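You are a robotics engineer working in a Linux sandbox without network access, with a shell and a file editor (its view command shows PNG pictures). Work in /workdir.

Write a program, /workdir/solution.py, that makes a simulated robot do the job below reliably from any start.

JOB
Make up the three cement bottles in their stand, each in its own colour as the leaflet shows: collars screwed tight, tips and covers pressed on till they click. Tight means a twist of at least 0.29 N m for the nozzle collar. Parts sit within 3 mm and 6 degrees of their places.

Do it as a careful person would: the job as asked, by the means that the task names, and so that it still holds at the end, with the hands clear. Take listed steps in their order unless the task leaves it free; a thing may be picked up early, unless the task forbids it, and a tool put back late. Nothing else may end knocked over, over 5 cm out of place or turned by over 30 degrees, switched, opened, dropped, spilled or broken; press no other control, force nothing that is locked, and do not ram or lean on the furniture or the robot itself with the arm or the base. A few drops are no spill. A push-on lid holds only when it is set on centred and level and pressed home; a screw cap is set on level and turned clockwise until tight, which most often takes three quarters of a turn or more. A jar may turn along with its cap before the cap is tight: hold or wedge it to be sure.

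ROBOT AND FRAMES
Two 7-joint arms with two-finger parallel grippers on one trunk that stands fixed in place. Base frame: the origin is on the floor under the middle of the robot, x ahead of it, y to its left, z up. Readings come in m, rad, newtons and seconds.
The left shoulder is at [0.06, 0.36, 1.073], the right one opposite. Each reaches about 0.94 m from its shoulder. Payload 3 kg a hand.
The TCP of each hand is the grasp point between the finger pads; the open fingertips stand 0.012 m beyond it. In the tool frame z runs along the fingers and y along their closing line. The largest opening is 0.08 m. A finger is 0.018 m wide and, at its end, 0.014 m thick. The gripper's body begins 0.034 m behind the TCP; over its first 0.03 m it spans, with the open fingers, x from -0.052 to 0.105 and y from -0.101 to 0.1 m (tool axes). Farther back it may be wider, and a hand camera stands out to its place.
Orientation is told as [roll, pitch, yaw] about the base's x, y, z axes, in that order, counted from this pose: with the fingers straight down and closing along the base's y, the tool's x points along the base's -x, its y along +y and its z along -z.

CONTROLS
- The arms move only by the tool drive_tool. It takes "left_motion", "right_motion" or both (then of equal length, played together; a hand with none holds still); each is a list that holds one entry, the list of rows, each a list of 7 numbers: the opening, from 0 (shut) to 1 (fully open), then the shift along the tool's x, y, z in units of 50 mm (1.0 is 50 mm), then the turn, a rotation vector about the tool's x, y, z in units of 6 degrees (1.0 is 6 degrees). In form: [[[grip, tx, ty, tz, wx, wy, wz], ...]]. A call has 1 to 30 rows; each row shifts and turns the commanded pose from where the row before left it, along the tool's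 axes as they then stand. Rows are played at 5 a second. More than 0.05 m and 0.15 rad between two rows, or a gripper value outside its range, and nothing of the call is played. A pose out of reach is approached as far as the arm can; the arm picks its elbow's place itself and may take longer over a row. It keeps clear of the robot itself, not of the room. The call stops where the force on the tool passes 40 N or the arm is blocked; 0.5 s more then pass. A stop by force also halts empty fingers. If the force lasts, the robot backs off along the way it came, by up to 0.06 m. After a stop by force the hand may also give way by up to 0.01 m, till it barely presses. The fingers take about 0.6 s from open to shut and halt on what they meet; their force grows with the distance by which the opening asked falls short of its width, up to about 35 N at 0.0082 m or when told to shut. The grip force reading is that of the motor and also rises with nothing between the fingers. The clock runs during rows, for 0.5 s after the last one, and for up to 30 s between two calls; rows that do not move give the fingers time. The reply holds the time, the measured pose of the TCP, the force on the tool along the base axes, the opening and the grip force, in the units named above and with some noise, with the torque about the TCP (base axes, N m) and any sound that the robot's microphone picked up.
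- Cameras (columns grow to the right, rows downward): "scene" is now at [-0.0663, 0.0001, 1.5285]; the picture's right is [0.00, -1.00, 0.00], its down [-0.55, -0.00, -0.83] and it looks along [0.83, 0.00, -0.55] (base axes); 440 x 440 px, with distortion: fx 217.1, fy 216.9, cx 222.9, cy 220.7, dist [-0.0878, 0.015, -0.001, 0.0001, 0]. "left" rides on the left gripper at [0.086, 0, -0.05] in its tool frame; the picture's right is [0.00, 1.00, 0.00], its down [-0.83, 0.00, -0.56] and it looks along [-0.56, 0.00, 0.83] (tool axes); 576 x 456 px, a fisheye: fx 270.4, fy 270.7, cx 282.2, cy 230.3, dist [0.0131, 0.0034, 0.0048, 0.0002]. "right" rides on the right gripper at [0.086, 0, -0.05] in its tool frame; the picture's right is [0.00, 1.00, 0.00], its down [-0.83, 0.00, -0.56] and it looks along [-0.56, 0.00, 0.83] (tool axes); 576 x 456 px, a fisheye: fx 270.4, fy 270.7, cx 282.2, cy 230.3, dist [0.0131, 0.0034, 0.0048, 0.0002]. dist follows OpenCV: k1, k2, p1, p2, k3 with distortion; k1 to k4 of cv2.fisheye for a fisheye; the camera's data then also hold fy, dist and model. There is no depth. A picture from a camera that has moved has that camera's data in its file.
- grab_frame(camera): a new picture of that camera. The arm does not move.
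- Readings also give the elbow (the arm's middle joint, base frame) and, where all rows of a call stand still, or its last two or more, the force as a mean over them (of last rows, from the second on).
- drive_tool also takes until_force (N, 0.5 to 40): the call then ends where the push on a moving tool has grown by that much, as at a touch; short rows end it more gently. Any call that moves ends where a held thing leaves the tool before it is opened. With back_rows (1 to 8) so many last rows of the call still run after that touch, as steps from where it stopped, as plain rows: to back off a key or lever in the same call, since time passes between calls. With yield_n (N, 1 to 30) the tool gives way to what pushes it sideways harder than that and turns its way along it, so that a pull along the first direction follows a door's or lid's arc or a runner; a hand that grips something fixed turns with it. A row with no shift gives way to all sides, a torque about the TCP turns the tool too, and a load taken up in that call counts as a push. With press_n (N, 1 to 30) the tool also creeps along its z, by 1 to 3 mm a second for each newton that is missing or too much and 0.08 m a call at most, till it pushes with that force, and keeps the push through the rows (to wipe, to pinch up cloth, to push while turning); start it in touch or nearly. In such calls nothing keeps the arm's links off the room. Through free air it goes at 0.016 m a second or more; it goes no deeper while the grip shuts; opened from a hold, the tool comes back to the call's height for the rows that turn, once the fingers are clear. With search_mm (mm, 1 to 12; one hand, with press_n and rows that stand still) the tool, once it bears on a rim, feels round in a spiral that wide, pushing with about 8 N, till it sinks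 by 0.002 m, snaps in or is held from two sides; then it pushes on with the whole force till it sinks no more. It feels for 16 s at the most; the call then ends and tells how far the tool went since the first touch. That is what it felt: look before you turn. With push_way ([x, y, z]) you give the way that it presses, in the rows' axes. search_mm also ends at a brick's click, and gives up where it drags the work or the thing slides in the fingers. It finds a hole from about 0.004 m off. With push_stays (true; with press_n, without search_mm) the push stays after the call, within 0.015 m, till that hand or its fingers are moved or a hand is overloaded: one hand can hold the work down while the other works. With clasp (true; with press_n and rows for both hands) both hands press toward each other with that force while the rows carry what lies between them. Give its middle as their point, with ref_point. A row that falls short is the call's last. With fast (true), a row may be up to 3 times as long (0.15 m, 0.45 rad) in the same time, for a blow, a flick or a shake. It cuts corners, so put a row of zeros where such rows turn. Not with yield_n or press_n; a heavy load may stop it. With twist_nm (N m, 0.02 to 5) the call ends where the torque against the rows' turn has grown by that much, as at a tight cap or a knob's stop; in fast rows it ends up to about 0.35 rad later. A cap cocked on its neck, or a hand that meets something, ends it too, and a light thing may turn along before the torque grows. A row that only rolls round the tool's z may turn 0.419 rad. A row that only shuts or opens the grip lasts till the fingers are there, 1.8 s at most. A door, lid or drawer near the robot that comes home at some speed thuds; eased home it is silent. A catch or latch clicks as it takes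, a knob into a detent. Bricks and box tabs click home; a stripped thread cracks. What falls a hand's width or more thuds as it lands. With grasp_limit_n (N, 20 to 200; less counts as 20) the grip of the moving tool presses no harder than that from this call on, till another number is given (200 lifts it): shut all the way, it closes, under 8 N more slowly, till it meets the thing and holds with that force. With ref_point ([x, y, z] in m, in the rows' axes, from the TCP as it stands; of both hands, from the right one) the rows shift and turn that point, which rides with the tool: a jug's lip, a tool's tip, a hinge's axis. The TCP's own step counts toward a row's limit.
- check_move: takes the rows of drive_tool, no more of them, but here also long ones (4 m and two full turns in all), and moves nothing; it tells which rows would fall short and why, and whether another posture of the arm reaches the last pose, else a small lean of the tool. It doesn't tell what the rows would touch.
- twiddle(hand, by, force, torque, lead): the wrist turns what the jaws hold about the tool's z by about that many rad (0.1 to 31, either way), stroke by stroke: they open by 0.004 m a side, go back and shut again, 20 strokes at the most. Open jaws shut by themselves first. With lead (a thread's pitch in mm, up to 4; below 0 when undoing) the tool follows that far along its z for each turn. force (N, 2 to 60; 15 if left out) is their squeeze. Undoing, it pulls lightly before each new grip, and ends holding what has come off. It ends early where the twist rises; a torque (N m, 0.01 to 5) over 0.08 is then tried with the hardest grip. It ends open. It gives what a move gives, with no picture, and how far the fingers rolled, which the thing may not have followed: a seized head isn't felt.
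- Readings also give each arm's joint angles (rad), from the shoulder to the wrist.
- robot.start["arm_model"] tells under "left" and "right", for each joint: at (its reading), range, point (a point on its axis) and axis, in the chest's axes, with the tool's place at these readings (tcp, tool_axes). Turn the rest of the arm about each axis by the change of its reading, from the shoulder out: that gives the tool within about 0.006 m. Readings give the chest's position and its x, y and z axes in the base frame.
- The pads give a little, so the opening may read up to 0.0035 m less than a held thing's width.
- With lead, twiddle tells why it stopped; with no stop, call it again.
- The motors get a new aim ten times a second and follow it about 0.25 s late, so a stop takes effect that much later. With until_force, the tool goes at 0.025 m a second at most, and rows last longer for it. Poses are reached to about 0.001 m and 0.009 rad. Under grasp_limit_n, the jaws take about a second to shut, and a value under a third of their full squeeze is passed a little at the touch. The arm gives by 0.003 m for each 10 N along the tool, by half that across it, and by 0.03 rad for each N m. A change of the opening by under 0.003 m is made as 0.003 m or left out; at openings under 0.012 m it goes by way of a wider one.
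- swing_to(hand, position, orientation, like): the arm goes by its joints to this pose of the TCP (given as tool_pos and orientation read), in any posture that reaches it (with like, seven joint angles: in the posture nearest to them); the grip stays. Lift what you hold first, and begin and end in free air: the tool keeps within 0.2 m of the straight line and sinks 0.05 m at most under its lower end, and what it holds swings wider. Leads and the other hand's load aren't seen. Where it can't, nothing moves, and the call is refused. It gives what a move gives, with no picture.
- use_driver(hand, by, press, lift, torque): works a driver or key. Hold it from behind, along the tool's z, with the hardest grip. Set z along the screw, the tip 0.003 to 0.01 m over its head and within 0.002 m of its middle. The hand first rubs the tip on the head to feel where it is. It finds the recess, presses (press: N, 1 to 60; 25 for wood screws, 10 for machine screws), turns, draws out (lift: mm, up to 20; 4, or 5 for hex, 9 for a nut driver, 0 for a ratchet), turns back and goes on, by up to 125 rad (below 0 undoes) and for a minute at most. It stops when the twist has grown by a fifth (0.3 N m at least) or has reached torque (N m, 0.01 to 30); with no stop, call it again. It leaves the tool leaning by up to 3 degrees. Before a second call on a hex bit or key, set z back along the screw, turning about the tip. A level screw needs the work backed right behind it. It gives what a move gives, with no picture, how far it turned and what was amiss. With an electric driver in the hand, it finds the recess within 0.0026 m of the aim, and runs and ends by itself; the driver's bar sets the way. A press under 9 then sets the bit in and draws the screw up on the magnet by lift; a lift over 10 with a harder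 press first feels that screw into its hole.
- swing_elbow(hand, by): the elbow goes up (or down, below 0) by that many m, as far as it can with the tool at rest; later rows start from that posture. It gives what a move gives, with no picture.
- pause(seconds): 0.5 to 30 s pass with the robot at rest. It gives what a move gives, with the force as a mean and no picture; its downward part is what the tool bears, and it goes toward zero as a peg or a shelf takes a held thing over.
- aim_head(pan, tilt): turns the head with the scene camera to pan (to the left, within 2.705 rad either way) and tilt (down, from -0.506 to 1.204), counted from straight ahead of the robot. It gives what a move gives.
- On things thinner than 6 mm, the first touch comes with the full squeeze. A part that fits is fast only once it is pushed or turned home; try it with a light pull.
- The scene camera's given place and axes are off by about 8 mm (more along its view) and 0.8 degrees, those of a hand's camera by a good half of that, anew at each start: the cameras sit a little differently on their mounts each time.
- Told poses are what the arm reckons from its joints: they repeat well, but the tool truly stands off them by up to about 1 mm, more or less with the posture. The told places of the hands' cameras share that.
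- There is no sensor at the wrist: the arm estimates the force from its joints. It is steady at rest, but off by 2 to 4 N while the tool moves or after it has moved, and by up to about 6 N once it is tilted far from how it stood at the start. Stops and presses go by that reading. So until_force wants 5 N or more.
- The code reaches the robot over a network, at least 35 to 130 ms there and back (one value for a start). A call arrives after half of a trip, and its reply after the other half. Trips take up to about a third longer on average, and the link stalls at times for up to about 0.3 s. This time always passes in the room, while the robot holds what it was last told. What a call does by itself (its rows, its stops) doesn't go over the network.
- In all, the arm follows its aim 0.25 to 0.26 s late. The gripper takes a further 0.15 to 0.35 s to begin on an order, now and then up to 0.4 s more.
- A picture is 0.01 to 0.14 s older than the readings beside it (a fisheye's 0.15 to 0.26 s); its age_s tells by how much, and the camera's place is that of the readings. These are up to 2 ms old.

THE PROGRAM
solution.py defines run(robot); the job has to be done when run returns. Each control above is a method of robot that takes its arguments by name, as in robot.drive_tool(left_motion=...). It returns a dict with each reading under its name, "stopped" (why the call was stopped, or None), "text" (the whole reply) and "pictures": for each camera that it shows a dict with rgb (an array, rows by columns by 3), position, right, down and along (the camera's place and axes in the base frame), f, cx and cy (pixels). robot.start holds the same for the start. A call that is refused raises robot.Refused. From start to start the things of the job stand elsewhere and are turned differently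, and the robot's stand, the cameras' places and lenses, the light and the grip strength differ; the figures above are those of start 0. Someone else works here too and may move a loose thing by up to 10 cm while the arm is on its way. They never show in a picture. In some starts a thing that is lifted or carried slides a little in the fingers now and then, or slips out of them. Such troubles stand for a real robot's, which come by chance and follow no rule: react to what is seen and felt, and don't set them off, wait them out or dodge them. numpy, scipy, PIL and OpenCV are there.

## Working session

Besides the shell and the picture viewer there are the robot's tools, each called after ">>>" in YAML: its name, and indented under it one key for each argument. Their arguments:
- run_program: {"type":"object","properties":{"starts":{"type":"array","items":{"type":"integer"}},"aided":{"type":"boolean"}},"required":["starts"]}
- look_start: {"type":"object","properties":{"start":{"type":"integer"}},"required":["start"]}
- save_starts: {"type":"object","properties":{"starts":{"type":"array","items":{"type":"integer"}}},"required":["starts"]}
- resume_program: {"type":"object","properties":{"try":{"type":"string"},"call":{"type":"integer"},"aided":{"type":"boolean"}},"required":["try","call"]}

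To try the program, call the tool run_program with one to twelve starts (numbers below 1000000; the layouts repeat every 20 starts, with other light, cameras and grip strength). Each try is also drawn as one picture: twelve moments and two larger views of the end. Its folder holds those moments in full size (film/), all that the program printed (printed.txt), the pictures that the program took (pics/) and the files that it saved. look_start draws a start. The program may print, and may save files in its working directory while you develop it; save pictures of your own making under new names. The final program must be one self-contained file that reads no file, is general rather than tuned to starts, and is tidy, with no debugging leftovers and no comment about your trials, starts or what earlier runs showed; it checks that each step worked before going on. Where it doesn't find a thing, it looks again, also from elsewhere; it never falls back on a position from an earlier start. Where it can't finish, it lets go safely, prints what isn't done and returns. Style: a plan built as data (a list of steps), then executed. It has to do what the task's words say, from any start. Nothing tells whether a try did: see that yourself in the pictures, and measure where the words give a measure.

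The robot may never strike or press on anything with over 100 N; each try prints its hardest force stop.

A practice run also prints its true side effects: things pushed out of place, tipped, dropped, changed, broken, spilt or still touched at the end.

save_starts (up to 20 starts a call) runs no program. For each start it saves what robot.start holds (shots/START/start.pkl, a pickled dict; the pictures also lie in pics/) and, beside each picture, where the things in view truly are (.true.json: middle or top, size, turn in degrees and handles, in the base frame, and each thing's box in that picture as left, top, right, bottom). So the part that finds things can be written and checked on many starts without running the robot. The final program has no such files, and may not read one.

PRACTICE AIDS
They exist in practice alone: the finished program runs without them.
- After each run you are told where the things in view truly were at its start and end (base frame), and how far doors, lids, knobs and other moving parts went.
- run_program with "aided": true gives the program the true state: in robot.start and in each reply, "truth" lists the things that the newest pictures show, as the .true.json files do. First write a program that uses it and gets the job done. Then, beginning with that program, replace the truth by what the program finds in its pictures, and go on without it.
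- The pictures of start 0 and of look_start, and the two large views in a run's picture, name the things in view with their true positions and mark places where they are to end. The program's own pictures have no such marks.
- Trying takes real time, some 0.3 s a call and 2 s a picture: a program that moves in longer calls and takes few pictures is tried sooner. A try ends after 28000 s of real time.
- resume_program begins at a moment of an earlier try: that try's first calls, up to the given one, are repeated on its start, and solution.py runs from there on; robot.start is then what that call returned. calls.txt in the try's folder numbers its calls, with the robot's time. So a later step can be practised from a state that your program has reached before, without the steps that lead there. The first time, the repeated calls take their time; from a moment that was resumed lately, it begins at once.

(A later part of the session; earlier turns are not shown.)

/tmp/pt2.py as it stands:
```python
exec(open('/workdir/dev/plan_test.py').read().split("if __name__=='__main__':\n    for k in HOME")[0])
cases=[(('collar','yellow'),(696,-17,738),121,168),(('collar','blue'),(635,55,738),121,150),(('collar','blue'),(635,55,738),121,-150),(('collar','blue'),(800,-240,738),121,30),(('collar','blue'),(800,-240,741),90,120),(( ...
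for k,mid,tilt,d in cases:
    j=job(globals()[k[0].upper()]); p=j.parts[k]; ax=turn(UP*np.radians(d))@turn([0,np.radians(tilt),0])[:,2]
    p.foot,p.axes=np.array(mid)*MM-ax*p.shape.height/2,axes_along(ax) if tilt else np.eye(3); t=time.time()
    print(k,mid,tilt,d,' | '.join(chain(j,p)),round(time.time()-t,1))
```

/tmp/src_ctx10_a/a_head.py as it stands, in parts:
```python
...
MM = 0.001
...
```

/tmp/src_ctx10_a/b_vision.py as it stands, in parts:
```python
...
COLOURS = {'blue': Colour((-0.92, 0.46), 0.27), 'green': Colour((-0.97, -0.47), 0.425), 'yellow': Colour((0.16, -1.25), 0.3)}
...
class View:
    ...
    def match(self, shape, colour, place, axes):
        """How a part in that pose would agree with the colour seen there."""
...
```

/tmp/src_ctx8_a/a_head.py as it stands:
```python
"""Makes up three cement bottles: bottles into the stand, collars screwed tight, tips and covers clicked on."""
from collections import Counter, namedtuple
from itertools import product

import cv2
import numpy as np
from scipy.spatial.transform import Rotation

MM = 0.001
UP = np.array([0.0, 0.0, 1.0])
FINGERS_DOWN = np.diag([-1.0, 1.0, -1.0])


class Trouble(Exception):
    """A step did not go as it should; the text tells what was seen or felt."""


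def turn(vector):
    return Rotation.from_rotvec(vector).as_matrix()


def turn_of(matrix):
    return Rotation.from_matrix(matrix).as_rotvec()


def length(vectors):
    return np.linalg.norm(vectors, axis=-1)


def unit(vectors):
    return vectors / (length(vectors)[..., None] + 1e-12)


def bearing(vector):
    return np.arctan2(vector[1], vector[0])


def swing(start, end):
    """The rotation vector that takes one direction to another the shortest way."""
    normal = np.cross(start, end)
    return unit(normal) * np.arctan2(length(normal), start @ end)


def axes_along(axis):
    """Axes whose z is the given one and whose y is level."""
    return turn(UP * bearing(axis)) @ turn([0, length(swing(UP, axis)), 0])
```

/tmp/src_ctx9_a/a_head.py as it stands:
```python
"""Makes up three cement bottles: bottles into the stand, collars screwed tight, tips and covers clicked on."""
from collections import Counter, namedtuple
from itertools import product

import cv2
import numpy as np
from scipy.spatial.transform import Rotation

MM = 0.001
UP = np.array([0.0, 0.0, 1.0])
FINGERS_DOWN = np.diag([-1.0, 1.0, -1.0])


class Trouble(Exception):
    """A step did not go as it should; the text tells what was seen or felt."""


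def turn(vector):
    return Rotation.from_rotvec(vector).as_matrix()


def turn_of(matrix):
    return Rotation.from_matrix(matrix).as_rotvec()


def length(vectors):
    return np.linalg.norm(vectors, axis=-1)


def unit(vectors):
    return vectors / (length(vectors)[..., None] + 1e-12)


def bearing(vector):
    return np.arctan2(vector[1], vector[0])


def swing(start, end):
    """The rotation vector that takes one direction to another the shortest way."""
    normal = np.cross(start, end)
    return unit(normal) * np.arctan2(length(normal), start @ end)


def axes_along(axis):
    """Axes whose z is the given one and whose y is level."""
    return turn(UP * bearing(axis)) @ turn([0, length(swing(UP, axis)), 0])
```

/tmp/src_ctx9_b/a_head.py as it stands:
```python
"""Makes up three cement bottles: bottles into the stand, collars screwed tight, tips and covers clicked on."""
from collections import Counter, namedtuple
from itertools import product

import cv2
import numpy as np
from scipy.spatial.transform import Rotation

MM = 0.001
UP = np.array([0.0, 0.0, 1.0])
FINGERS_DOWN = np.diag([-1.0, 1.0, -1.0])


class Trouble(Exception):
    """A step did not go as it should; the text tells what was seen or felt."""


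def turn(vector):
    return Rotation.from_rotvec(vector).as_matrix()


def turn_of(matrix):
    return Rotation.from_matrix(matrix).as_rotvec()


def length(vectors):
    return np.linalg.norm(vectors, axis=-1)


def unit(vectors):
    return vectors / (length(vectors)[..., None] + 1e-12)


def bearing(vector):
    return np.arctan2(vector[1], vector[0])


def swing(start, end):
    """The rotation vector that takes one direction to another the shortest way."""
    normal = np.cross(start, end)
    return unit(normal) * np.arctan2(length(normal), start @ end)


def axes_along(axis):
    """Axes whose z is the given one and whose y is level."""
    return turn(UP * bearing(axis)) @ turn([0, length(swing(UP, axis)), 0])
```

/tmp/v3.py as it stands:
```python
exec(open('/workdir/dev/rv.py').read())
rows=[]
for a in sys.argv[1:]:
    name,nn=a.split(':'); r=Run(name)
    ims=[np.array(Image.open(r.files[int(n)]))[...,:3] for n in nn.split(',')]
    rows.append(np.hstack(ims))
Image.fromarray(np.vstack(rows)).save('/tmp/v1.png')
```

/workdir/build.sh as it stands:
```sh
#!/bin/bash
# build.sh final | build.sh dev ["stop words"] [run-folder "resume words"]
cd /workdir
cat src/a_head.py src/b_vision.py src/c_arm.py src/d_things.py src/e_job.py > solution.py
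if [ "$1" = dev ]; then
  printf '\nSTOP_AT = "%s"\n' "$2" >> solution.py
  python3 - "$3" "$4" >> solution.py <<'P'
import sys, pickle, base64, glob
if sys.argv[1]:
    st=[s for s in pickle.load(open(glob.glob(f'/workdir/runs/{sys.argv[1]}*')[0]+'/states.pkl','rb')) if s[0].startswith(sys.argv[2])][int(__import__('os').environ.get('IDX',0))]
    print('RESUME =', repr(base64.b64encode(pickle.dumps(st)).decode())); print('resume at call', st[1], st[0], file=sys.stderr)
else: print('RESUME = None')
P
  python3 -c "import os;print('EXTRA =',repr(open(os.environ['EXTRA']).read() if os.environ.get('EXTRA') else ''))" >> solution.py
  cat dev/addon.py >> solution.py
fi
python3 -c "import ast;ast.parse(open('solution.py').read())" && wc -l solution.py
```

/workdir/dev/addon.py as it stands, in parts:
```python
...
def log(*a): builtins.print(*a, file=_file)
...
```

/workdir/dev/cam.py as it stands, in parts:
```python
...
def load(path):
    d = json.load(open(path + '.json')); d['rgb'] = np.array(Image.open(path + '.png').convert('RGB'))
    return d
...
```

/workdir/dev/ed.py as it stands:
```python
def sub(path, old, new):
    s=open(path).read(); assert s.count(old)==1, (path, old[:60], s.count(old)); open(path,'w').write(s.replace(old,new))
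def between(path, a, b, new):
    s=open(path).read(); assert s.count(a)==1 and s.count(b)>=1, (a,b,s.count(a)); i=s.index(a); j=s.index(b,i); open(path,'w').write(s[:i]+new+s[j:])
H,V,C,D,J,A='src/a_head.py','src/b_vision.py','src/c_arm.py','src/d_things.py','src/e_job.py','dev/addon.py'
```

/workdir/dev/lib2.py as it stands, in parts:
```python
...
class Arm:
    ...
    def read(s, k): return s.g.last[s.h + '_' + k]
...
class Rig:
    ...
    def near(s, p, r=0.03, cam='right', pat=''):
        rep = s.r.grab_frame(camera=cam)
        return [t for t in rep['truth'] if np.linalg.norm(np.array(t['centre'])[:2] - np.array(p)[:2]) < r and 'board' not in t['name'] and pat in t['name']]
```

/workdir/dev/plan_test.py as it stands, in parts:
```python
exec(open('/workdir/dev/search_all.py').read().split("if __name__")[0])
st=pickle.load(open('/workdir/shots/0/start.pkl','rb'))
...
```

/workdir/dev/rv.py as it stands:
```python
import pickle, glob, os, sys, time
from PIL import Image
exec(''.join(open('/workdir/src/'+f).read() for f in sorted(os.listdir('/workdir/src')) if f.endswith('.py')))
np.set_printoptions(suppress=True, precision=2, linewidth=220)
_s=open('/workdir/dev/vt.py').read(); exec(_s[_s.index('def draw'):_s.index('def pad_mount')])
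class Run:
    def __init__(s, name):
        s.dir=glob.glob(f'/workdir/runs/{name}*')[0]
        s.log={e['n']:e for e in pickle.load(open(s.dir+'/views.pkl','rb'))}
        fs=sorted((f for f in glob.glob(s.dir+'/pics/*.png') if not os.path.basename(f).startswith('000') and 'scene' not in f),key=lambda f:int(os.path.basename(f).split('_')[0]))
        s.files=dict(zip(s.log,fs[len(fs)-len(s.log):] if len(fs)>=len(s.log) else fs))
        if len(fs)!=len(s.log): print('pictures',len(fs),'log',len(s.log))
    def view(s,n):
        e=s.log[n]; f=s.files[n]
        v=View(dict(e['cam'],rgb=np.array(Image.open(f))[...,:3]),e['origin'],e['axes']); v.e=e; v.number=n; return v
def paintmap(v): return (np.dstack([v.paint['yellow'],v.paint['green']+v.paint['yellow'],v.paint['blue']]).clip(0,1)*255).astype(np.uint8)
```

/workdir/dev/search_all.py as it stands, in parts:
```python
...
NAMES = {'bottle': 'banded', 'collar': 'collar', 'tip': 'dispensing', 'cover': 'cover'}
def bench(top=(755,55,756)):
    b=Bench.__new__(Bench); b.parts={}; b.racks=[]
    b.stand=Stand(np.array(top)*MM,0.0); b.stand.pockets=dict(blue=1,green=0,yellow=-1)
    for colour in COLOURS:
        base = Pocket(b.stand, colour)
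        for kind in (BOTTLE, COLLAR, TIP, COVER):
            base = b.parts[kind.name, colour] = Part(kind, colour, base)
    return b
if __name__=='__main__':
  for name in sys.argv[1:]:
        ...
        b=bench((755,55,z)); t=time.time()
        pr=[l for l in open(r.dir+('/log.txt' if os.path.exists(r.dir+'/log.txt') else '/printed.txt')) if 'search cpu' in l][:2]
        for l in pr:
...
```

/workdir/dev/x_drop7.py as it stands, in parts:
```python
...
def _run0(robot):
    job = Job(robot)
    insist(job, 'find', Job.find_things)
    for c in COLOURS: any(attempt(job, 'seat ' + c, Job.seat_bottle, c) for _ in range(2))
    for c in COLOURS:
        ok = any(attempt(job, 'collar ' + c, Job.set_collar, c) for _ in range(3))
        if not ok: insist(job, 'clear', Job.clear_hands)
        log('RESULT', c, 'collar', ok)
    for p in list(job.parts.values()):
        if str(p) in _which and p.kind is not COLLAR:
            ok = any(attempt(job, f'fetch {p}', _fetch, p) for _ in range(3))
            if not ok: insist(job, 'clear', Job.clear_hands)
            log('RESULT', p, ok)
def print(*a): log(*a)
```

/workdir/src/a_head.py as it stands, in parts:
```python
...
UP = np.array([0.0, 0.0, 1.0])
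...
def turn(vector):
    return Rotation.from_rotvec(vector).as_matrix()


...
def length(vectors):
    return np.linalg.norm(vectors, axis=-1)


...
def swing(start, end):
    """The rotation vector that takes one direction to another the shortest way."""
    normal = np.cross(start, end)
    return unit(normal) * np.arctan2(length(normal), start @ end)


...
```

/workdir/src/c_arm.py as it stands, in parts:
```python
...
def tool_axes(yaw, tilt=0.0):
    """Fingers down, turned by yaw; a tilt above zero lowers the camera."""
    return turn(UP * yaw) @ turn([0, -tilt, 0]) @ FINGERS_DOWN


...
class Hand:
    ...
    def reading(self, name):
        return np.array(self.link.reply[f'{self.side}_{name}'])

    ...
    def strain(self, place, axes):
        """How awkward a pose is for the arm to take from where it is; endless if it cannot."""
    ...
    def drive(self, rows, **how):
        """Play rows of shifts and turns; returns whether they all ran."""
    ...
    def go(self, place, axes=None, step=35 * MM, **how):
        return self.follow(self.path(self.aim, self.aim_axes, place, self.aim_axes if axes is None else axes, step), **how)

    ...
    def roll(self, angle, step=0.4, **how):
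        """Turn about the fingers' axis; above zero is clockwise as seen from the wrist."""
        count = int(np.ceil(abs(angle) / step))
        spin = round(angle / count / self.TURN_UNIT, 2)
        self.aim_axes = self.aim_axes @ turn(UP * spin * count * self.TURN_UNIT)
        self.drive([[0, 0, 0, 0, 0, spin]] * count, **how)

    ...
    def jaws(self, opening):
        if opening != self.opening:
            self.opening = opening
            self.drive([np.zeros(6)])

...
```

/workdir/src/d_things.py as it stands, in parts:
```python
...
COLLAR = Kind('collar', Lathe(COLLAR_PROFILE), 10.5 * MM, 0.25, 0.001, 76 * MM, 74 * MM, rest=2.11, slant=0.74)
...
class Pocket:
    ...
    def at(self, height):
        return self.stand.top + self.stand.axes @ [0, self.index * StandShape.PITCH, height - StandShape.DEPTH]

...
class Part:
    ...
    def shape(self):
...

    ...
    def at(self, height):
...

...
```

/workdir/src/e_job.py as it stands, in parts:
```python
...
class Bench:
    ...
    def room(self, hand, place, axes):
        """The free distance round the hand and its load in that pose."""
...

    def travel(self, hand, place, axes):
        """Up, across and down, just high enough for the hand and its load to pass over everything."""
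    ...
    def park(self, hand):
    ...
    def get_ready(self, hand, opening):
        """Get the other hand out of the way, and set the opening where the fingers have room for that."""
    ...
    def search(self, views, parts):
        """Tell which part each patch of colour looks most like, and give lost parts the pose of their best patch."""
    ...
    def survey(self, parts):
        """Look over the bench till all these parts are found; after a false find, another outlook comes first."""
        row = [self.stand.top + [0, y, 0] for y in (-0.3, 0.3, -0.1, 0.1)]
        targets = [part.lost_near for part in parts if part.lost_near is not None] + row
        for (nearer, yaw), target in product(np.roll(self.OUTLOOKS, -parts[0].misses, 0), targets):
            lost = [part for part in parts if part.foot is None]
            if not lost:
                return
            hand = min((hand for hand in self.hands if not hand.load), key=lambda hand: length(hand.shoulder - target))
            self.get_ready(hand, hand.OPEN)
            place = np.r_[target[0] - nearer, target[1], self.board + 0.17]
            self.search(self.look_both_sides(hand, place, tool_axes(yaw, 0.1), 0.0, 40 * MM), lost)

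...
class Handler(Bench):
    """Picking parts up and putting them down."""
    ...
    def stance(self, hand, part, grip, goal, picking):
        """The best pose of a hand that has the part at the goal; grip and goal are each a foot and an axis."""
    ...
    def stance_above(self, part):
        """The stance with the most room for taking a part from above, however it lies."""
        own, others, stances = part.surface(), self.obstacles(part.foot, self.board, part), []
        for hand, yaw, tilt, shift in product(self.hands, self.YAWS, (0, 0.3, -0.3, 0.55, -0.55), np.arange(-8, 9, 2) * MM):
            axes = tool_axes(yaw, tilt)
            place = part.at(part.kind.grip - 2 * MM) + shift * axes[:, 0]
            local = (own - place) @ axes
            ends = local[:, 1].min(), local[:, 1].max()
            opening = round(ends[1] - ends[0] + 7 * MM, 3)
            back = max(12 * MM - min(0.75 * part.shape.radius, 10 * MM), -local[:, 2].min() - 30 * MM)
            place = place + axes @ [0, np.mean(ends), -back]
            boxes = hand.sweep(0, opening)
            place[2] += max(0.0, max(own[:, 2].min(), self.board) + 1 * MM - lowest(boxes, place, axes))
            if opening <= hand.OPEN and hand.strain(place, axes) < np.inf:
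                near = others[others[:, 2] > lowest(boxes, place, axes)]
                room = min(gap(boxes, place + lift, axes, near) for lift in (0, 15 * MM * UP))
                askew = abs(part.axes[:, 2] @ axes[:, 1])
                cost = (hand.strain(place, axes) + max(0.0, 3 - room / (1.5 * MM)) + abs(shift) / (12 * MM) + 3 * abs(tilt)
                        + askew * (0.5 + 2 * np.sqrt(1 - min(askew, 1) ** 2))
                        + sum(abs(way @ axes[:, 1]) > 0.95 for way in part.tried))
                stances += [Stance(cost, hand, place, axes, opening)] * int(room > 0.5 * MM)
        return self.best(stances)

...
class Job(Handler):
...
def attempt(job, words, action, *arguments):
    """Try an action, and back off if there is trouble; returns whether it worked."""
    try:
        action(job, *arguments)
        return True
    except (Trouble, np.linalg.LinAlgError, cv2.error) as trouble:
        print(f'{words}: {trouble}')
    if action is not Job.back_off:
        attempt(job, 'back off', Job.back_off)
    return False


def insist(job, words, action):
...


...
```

```bash
cd /workdir && cat > dev/refind.py <<'E'
exec(open('/workdir/dev/search_all.py').read().split("if __name__")[0])
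import re
def restore(S):
    b=bench(); b.stand.__dict__.update(S['stand']); b.racks=S['racks']
    for k,p in b.parts.items(): p.__dict__.update(S['parts'][k])
    return b
def events(name):
    r=Run(name); ns=sorted(r.log); L=open(r.dir+'/log.txt').read().split('\n'); St=pickle.load(open(r.dir+'/states.pkl','rb'))
    for i,l in enumerate(L):
        if not l.startswith('DROP'): continue
        colour,kind=l.split()[1:3]
        heads=[j for j in range(i,len(L)) if L[j].startswith('==') and 'back off' not in L[j]]
        call=int(L[heads[0]].split()[1][1:]); S=[s for s in St if s[1]==call][-1][2]
        looks=[]
        for m in L[heads[0]+1:]:
            if m.startswith(('DROP','RESULT')) or 'release' in m or 'heard' in m or ('==' in m and 'back off' not in m and colour not in m): break
            g=re.match(r' *#(\d+) (search cpu|examine)',m)
            if g and (int(g[1]),g[2]) not in looks: looks.append((int(g[1]),g[2]))
        yield r,ns,S,colour,kind,looks
def truth_of(r,ns,n,S,colour,kind):
    known=[p['foot'] for k,p in S['parts'].items() if k[0]==kind and p['foot'] is not None]
    for m in [n]+[k for k in ns if k>n][:6]+[k for k in ns if k<n][::-1][:1]:
        c=[t for t in r.log[m]['truth'] if NAMES[kind] in t['name'] and all(length((np.array(t['centre'])-f)[:2])>6*MM for f in known)]
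        if c: return c[0]
if __name__=='__main__':
  for name in sys.argv[1:]:
    for r,ns,S,colour,kind,looks in events(name):
        out=[]; t=None
        for n,what in looks[:9]:
            if what!='search cpu': continue
            b=restore(S); p=b.parts[kind,colour]; p.foot=None; i=ns.index(n); views=[r.view(ns[i-1]),r.view(n)]
            t=t or truth_of(r,ns,n,S,colour,kind)
            if not t: continue
            b.search(views,[p]); cam=(views[0].origin+views[1].origin)/2-t['centre']
            res='-' if p.foot is None else f"e{length(p.middle-t['centre'])/MM:.0f}/l{np.degrees(p.lean):.0f}"
            out.append(f"#{n}({cam[0]/MM:.0f},{cam[1]/MM:.0f},{cam[2]/MM:.0f}) {res}")
        print(name[-2:],colour,kind,t and (np.round(np.array(t['centre'])/MM).astype(int).tolist(),t['tilt']),' '.join(out),flush=True)
E
(python3 dev/refind.py 052_start3{0,1,2} 051_start26 > /tmp/r1.txt 2>&1 &); python3 dev/refind.py 052_start3{3,4,5} 051_start2{7,9} > /tmp/r2.txt 2>&1; sleep 20; cat /tmp/r1.txt /tmp/r2.txt
```

```text
30 blue collar ([652, 144, 738], 121) #255(-117,-86,190) e1/l121
30 yellow collar ([638, 60, 738], 121) #891(-116,-131,196) e189/l121
30 blue cover ([686, 116, 734], 89) #1020(-178,-22,196) e2/l90
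30 green tip ([711, 16, 744], 0) #1113(-215,-12,183) - #1126(-164,-262,189) - #1137(-160,331,184) e2/l0 #1155(77,1,90) - #1175(-7,-4,185) e4/l0 #1193(-5,-12,112) - #1208(-88,-69,184) e56/l90 #1216(-34,-3,133) e2/l0
30 yellow tip ([729, -85, 734], 90) #1454(-216,21,199) e2/l90
31 green collar ([690, 55, 738], 121) #295(-181,23,195) e18/l0 #313(-92,-2,81) e20/l0 #345(7,3,125) e1/l121 #361(-110,-4,59) e12/l90
31 yellow collar ([856, -15, 738], 121) #656(-306,20,197) - #670(-309,-232,198) e12/l121
31 blue tip ([735, 91, 772], 0) #844(-218,1,163) e2/l0 #850(-204,0,162) e1/l0
31 green tip ([735, 91, 772], 0) #902(-229,-32,162) - #915(-189,-336,163) - #925(-186,267,163) - #937(-189,-136,164) - #950(-186,66,162) - #957(-29,-32,162) - #972(11,-336,165) - #985(14,265,163) - #999(-4,-141,168) e46/l0
31 yellow cover ([727, -77, 734], 90) #1203(-214,39,202) e1/l90
32 blue collar ([699, 153, 738], 121) #251(-192,-18,199) - #264(-155,-403,199) e71/l90 #276(-44,-89,149) e21/l121 #314(-49,-66,141) e34/l55 #329(-82,-38,131) e19/l0
32 green collar ([699, 153, 738], 121) #429(-173,-128,199) - #442(-154,-403,201) - #453(-156,203,199) - #465(-155,-204,199) - #478(-156,3,198) - #486(15,-122,202) e139/l0 #502(19,-215,136) - #518(14,-120,201) e139/l0
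32 blue cover ([724, 213, 734], 90) #672(-201,-70,203) e2/l90
32 green tip ([741, 7, 772], 0) #776(-209,-4,166) e1/l0 #782(-214,2,166) e2/l0
32 yellow tip ([741, 7, 772], 0) #826(-244,-86,167) e85/l0
26 green bottle None 
26 yellow collar ([714, -79, 743], 0) #566(-209,7,205) e1/l0
26 green tip ([729, 67, 772], 0) #1039(-211,2,166) - #1052(-186,-314,175) - #1062(-184,288,166) - #1075(-187,-113,177) e56/l0 #1091(-76,-41,148) - #1100(-202,-18,166) - #1111(-187,-313,177) - #1122(-186,288,165) - #1134(-187,-113,177) e56/l0
33 green collar ([601, -36, 738], 121) #293(-80,74,204) e2/l121
33 yellow collar ([770, -92, 738], 121) #896(-227,43,200) e3/l121
34 green collar ([690, 36, 738], 121) #402(-182,2,205) - #415(-146,-284,195) e18/l90 #431(-13,77,140) e2/l121 #449(3,-17,133) e4/l121 #461(-111,-1,52) e103/l90 #478(55,39,154) e15/l0 #493(-100,-1,80) e123/l90
34 yellow collar ([690, 36, 738], 121) #583(-168,-61,195) e97/l0
34 blue tip ([636, 60, 744], 0) #685(-138,-10,199) e1/l0
34 green cover ([745, 14, 762], 89) #780(-213,-31,170) e6/l90 #809(-81,-15,137) e43/l28 #817(-24,15,146) - #824(-113,-48,181) - #838(-85,-332,171) - #850(-84,272,181) -
34 yellow tip ([733, -87, 744], 0) #908(-213,4,189) e1/l0
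35 blue collar ([722, 93, 771], 0) #339(-211,-3,161) e50/l90 #347(-56,57,105) e23/l0
35 yellow collar ([747, -161, 742], 87) #510(-196,121,198) - #517(-203,-84,198) e10/l90
35 blue cover ([715, 113, 742], 0) #810(-222,0,190) - #823(-171,-358,198) e44/l90 #848(-198,7,190) - #859(-171,-359,198) e44/l90 #882(-8,-74,142) e4/l0
35 green tip ([724, 43, 772], 0) #971(-212,-7,161) - #984(-179,-289,168) - #995(-179,312,159) - #1007(-180,-89,168) - #1020(-179,112,160) - #1027(-17,-6,160) e2/l0 #1046(47,-1,118) - #1065(-13,2,160) e1/l0 #1083(-15,-23,130) -
27 yellow bottle ([754, -7, 775], 75) #193(-214,-28,171) e4/l90
27 yellow collar ([696, -17, 738], 121) #710(-190,-17,207) - #716(-161,-232,207) e59/l90 #725(-40,-23,154) - #732(-167,-6,207) e18/l0 #751(102,-2,110) - #769(-204,-5,207) e18/l0 #787(100,-2,108) - #806(-203,-4,207) e18/l0
27 green tip ([863, 19, 734], 90) #1279(-315,17,213) - #1292(-326,-269,211) e2/l90 #1314(-219,-15,214) e3/l90 #1330(-218,-15,214) e2/l90
29 yellow collar ([698, -36, 738], 121) #662(-195,-8,207) - #669(-161,-209,207) e16/l0 #686(98,8,104) - #704(-207,4,205) - #711(-161,-210,205) e17/l0 #727(97,8,104) - #745(-206,6,206) - #752(-161,-209,206) e16/l0 #768(97,8,103) -
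29 blue tip ([662, 152, 734], 93) #1361(-139,-45,208) e2/l90
```

```bash
cd /workdir && grep -E "#(1155|1193|1216|1236|12[2-9][0-9]) green tip" runs/052_start30/log.txt | cut -c1-150; grep -E "#(1046|1083) green tip" runs/052_start35/log.txt | cut -c1-150; sed -n 8,75p src/b_vision.py; python3 /tmp/v3.py 052_start30:1155,1175,1193 052_start35:1046,1065,1083
```

```text
   #1155 green tip NO [710.5  16.  728.1] moved 2.3 m 0.39 sh 0.30 err [-0.3  0.1  0.5] tilt 0.8/0 yaw -120.0
   #1193 green tip NO [709.4  12.  738.7] moved 8.6 m 0.24 sh 0.33 err [-1.1 -2.4 11. ] tilt 5.8/0 yaw -120.0
   #1230 green tip NO [710.9  11.7 724.5] moved 4.7 m 0.19 sh 0.43 err [ 0.4 -2.1 -3.3] tilt 8.0/0 yaw -120.0
   #1046 green tip NO [734.1  39.4 756.5] moved 9.9 m 0.33 sh 0.34 err [ 9.  -4.7  0.8] tilt 5.5/0 yaw -135.0
   #1083 green tip NO [724.9  39.1 765.6] moved 10.2 m 0.31 sh 0.35 err [ 0.3 -3.5 10. ] tilt 2.7/0 yaw -135.0
def along(corners, spacing):
    """Points spread over a chain of straight lines, and the lines' directions there."""
    points, ways = [], []
    for a, b in zip(corners[:-1], corners[1:]):
        count = max(1, int(length(b - a) / spacing))
        points.append(a + (b - a) * ((np.arange(count) + 0.5) / count)[:, None])
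        ways.append(np.tile(unit(b - a), (count, 1)))
    return np.vstack(points), np.vstack(ways)


def circle(radius, height, spacing):
    """Points round a level circle, and the outward directions there."""
    count = int(2 * np.pi * radius / spacing) + 1
    angle = np.arange(count) * 2 * np.pi / count
    outward = np.c_[np.cos(angle), np.sin(angle), np.zeros(count)]
    return outward * radius + height * UP, outward


def across(points, ways, outward, eye):
    """Directions that cross an edge squarely as the eye sees it, pointing outward."""
    normals = unit(np.cross(ways, points - eye))
    return normals * np.where(np.sum(normals * outward, 1) < 0, -1.0, 1.0)[:, None]


class Lathe:
    """A round part: (height, radius) pairs from its foot up, its coloured heights and its hidden depth, in mm."""

    def __init__(self, profile, band=None, sunk=-1):
        self.heights, self.radii = np.array(profile, float).T * MM
        self.sunk = sunk * MM
        self.height, self.radius = self.heights[-1], self.radii.max()
        self.band = None if band is None else np.array(band) * MM
        self.spacing = self.radius / 10
        levels = np.union1d(self.heights, [] if band is None else self.band)
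        angle = np.arange(20) * np.pi / 10
        round_trip = np.c_[np.cos(angle), np.sin(angle), np.zeros(20)]
        self.rings = np.array([round_trip * self.radius_at(height) + height * UP for height in levels])
        self.painted = [band is None or self.band[0] <= height < self.band[1] for height in levels[:-1]]
        self.surface = np.vstack([circle(self.radius_at(height), height, 6 * MM)[0]
                                  for height in np.linspace(0, self.height, int(self.height / (6 * MM)) + 2)])

    def radius_at(self, height):
        return np.interp(height, self.heights, self.radii)

    def holds(self, points):
        height = points[..., 2]
        within = np.hypot(points[..., 0], points[..., 1]) < self.radius_at(height)
        return within & (height > 0) & (height < self.height)

    def outline(self, eye):
        """Edge points as seen from the eye, the directions across them, and which bound the colour."""
        far = length(eye[:2])
        pieces = []
        for height, radius in zip(self.heights, self.radii):
            points, outward = circle(radius, height, self.spacing)
            pieces.append((points, np.cross(UP, outward), outward))
        for h0, h1, r0, r1 in zip(self.heights[:-1], self.heights[1:], self.radii[:-1], self.radii[1:]):
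            cosine = (r0 + (r1 - r0) / (h1 - h0) * (eye[2] - h0)) / far
            for angle in bearing(eye) + np.array([-1, 1]) * np.arccos(cosine) if abs(cosine) < 1 else ():
                outward = np.array([np.cos(angle), np.sin(angle), 0.0])
                points, ways = along([outward * r0 + h0 * UP, outward * r1 + h1 * UP], self.spacing)
                pieces.append((points, ways, np.tile(outward, (len(points), 1))))
        points, ways, outward = (np.vstack(column) for column in zip(*pieces))
        normals = across(points, ways, outward, eye)
        depths = np.linspace(-1, 1, 161)[:, None] ** 3 * np.hypot(self.height, 2 * self.radius)
        sights = depths * unit(points - eye)[:, None]
        hit = [self.holds((points + side * normals * 0.15 * MM)[:, None] + sights).any(1) for side in (1, -1)]
        keep = (hit[0] != hit[1]) & (points[:, 2] > self.sunk)
```

View /tmp/v1.png

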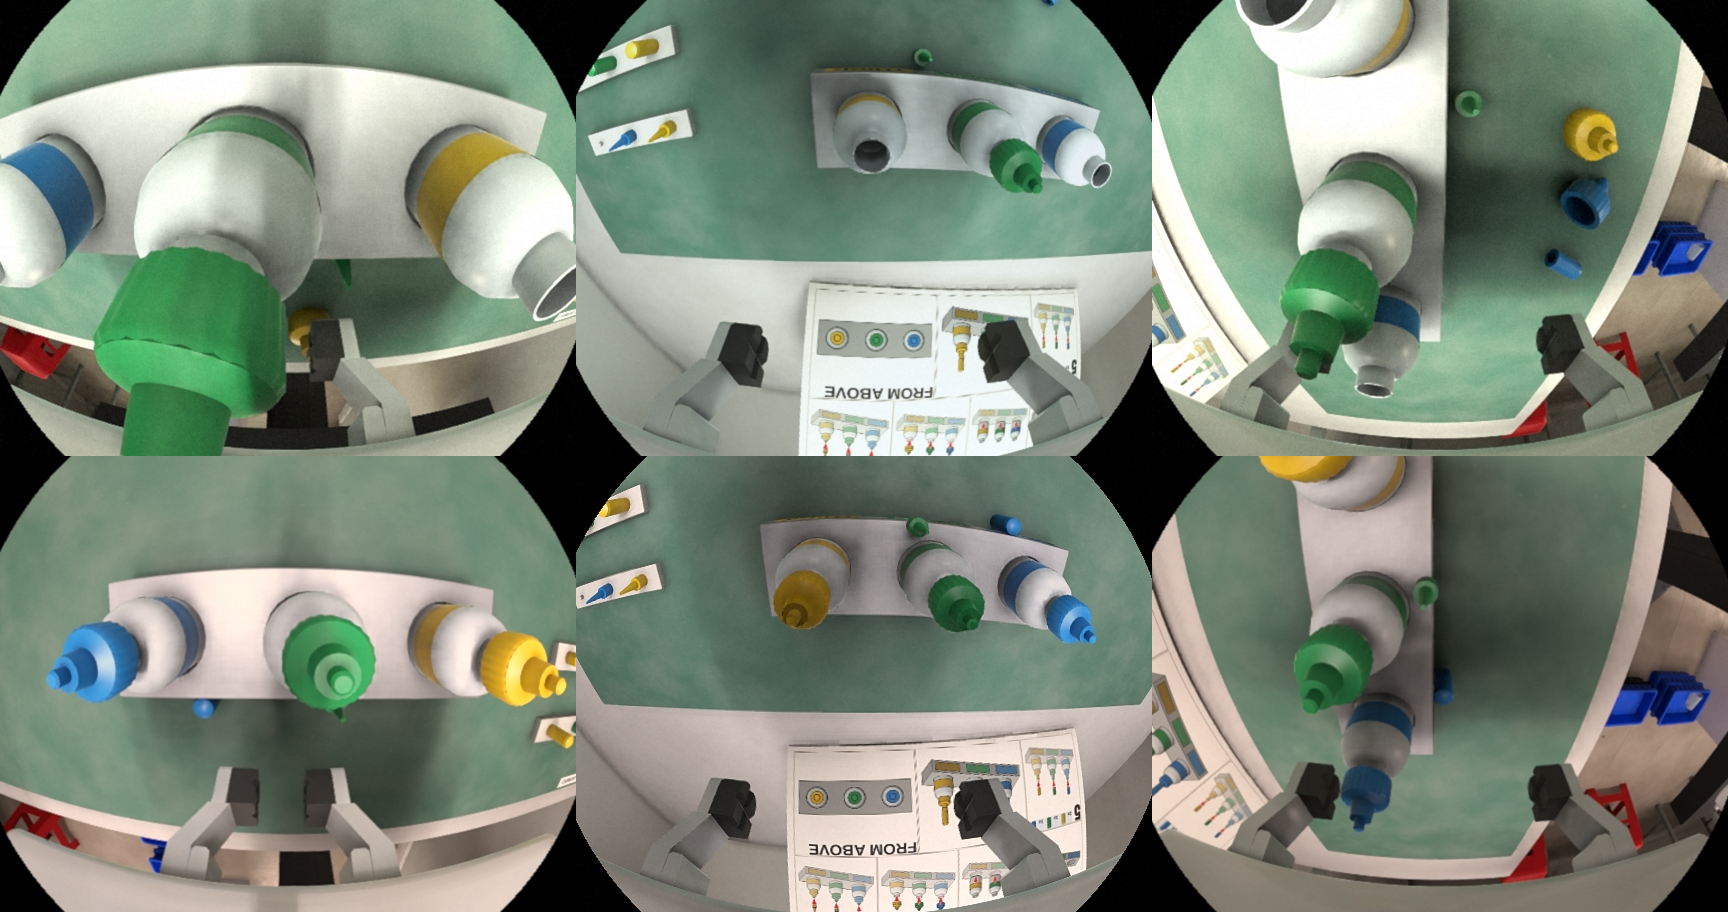

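```bash
cd /workdir && python3 - <<'E'
exec(open('dev/ed.py').read())
sub(J,'''        targets = [part.lost_near for part in parts if part.lost_near is not None] + row
        for (nearer, yaw), target in product(np.roll(self.OUTLOOKS, -parts[0].misses, 0), targets):''','''        last_seen = [part.lost_near for part in parts if part.lost_near is not None]
        outlooks = np.roll(self.OUTLOOKS, -parts[0].misses, 0)
        for (nearer, yaw), target in [*product(outlooks[:3], last_seen), *product(outlooks, row)]:''')
sub(J,'''                askew = abs(part.axes[:, 2] @ axes[:, 1])
                cost = (hand.strain(place, axes) + max(0.0, 3 - room / (1.5 * MM)) + abs(shift) / (12 * MM) + 3 * abs(tilt)
                        + askew * (0.5 + 2 * np.sqrt(1 - min(askew, 1) ** 2))
''','''                sight = np.linspace(part.middle, place + axes @ (hand.lens - 40 * MM * UP), 12)[2:8]
                hidden, askew = length(near[:, None] - sight).min() < 7 * MM, abs(part.axes[:, 2] @ axes[:, 1])
                cost = (hand.strain(place, axes) + max(0.0, 3 - room / (1.5 * MM)) + abs(shift) / (12 * MM) + 3 * abs(tilt)
                        + askew * (0.5 + 2 * np.sqrt(1 - min(askew, 1) ** 2)) + 2 * hidden
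''')
E
cat > dev/x_drop8.py <<'E'
import random
rnd = random.Random(int(abs(robot.start['left_tool_pos'][0]) * 1e6))
_dropped = set()
_grasp0 = Handler.grasp
def _grasp(self, part, stance):
    _grasp0(self, part, stance)
    hand = stance.hand
    if part.kind is COLLAR and str(part) not in _dropped:
        _dropped.add(str(part))
        goal = Pocket(self.stand, part.colour).at(0) - [0.02, 0, 0]
        for _ in range(50):
            f = rnd.uniform(0.0, 0.8); a = rnd.uniform(0, 6.28)
            place = hand.place + f * (goal - hand.place); place[2] = self.board + rnd.uniform(0.07, 0.13)
            axes = turn(rnd.uniform(0.3, 0.6) * np.array([np.cos(a), np.sin(a), 0])) @ hand.axes
            if hand.strain(place, axes) < 1 and length(swing(axes[:, 2], -UP)) < 0.7 and self.room(hand, place, axes) > 13 * MM: break
        else: return
        self.travel(hand, place, axes)
        load, hand.load, hand.opening = hand.load, None, 2 * part.shape.radius + 0.016
        hand.drive([[0, 0, -0.06, 0, 0, 0]] * 6); hand.aim, hand.aim_axes = hand.place, hand.axes
        hand.go(hand.aim + 20 * MM * UP)
        log(f"DROP {part} at {place / MM}")
        hand.load = load
        hand.jaws(0.0)
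Handler.grasp = _grasp
def _lock(job):
    h = job.right; job.get_ready(h, h.OPEN); axes = tool_axes(np.pi / 2)
    job.travel(h, np.array([0.719, 0.097, 0.88]), axes)
    h.go(np.array([0.719, 0.096, 0.975]), axes, 20 * MM)
    attempt(job, 'lock', lambda job: h.go(np.array([0.70, 0.03, 0.975]), axes))
    log('ELBOW', h.reading('joint angles')[3]); job.park(h); log('ELBOW after', h.reading('joint angles')[3], h.place / MM)
def _run0(robot):
    job = Job(robot)
    insist(job, 'find', Job.find_things)
    attempt(job, 'lock test', _lock)
    for c in list(COLOURS)[::2]: any(attempt(job, 'seat ' + c, Job.seat_bottle, c) for _ in range(2))
    for c in list(COLOURS)[::2]:
        ok = any(attempt(job, 'collar ' + c, Job.set_collar, c) for _ in range(2))
        if not ok: insist(job, 'clear', Job.clear_hands)
        log('RESULT', c, 'collar', ok)
def print(*a): log(*a)
E
sed -i 's/for _ in range(2))\n        if not ok/XX/' dev/x_drop8.py; python3 - <<'E'
s=open('/workdir/dev/x_drop8.py').read()
s=s.replace("Job.set_collar, c) for _ in range(2))","Job.set_collar, c) for _ in range(3))")
open('/workdir/dev/x_drop8.py','w').write(s)
E
EXTRA=dev/x_drop8.py ./build.sh dev "" && python3 /tmp/pt2.py | head -2
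```

```text
1615 solution.py
('collar', 'yellow') (696, -17, 738) 121 168 l c 1.41 yaw 0 lean 17 bend 0.39 z 15.5 open 34 askew 0.18 | lay 150 y 55 l c 0.20 yaw -30 lean 0 bend 0.59 z 16.6 | r c 4.13 yaw -30 lean 28 bend 0.39 z 16.4 open 46 askew 0.00 | up y 55 r c 0.26 yaw 135 lean 53 bend 0.41 z 19.7 slant 40 | r c 0.76 yaw 0 lean 14 bend 0.39 z 15.1 open 46 askew 0.00 | base r c 0.61 yaw 0 lean 14 bend 0.62 z 97.1 41.0
('collar', 'blue') (635, 55, 738) 121 150 r c 4.14 yaw -30 lean 28 bend 0.39 z 16.4 open 46 askew 0.00 | up y 55 r c 0.26 yaw 135 lean 53 bend 0.41 z 19.7 slant 40 | l c 0.79 yaw 45 lean 14 bend 0.46 z 15.1 open 46 askew 0.00 | base l c 0.62 yaw 0 lean 14 bend 0.49 z 97.1 2.8
```

```bash
cd /workdir && cat build.sh && cat dev/x_drop8.py && wc -l src/* && ls runs | tail -5
```

```text
#!/bin/bash
# build.sh final | build.sh dev ["stop words"] [run-folder "resume words"]
cd /workdir
cat src/a_head.py src/b_vision.py src/c_arm.py src/d_things.py src/e_job.py > solution.py
if [ "$1" = dev ]; then
  printf '\nSTOP_AT = "%s"\n' "$2" >> solution.py
  python3 - "$3" "$4" >> solution.py <<'P'
import sys, pickle, base64, glob
if sys.argv[1]:
    st=[s for s in pickle.load(open(glob.glob(f'/workdir/runs/{sys.argv[1]}*')[0]+'/states.pkl','rb')) if s[0].startswith(sys.argv[2])][int(__import__('os').environ.get('IDX',0))]
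    print('RESUME =', repr(base64.b64encode(pickle.dumps(st)).decode())); print('resume at call', st[1], st[0], file=sys.stderr)
else: print('RESUME = None')
P
  python3 -c "import os;print('EXTRA =',repr(open(os.environ['EXTRA']).read() if os.environ.get('EXTRA') else ''))" >> solution.py
  cat dev/addon.py >> solution.py
fi
python3 -c "import ast;ast.parse(open('solution.py').read())" && wc -l solution.py
import random
rnd = random.Random(int(abs(robot.start['left_tool_pos'][0]) * 1e6))
_dropped = set()
_grasp0 = Handler.grasp
def _grasp(self, part, stance):
    _grasp0(self, part, stance)
    hand = stance.hand
    if part.kind is COLLAR and str(part) not in _dropped:
        _dropped.add(str(part))
        goal = Pocket(self.stand, part.colour).at(0) - [0.02, 0, 0]
        for _ in range(50):
            f = rnd.uniform(0.0, 0.8); a = rnd.uniform(0, 6.28)
            place = hand.place + f * (goal - hand.place); place[2] = self.board + rnd.uniform(0.07, 0.13)
            axes = turn(rnd.uniform(0.3, 0.6) * np.array([np.cos(a), np.sin(a), 0])) @ hand.axes
            if hand.strain(place, axes) < 1 and length(swing(axes[:, 2], -UP)) < 0.7 and self.room(hand, place, axes) > 13 * MM: break
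        else: return
        self.travel(hand, place, axes)
        load, hand.load, hand.opening = hand.load, None, 2 * part.shape.radius + 0.016
        hand.drive([[0, 0, -0.06, 0, 0, 0]] * 6); hand.aim, hand.aim_axes = hand.place, hand.axes
        hand.go(hand.aim + 20 * MM * UP)
        log(f"DROP {part} at {place / MM}")
        hand.load = load
        hand.jaws(0.0)
Handler.grasp = _grasp
def _lock(job):
    h = job.right; job.get_ready(h, h.OPEN); axes = tool_axes(np.pi / 2)
    job.travel(h, np.array([0.719, 0.097, 0.88]), axes)
    h.go(np.array([0.719, 0.096, 0.975]), axes, 20 * MM)
    attempt(job, 'lock', lambda job: h.go(np.array([0.70, 0.03, 0.975]), axes))
    log('ELBOW', h.reading('joint angles')[3]); job.park(h); log('ELBOW after', h.reading('joint angles')[3], h.place / MM)
def _run0(robot):
    job = Job(robot)
    insist(job, 'find', Job.find_things)
    attempt(job, 'lock test', _lock)
    for c in list(COLOURS)[::2]: any(attempt(job, 'seat ' + c, Job.seat_bottle, c) for _ in range(2))
    for c in list(COLOURS)[::2]:
        ok = any(attempt(job, 'collar ' + c, Job.set_collar, c) for _ in range(3))
        if not ok: insist(job, 'clear', Job.clear_hands)
        log('RESULT', c, 'collar', ok)
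def print(*a): log(*a)
   61 src/a_head.py
  298 src/b_vision.py
  265 src/c_arm.py
  159 src/d_things.py
  677 src/e_job.py
 1460 total
052_start31
052_start32
052_start33
052_start34
052_start35
```

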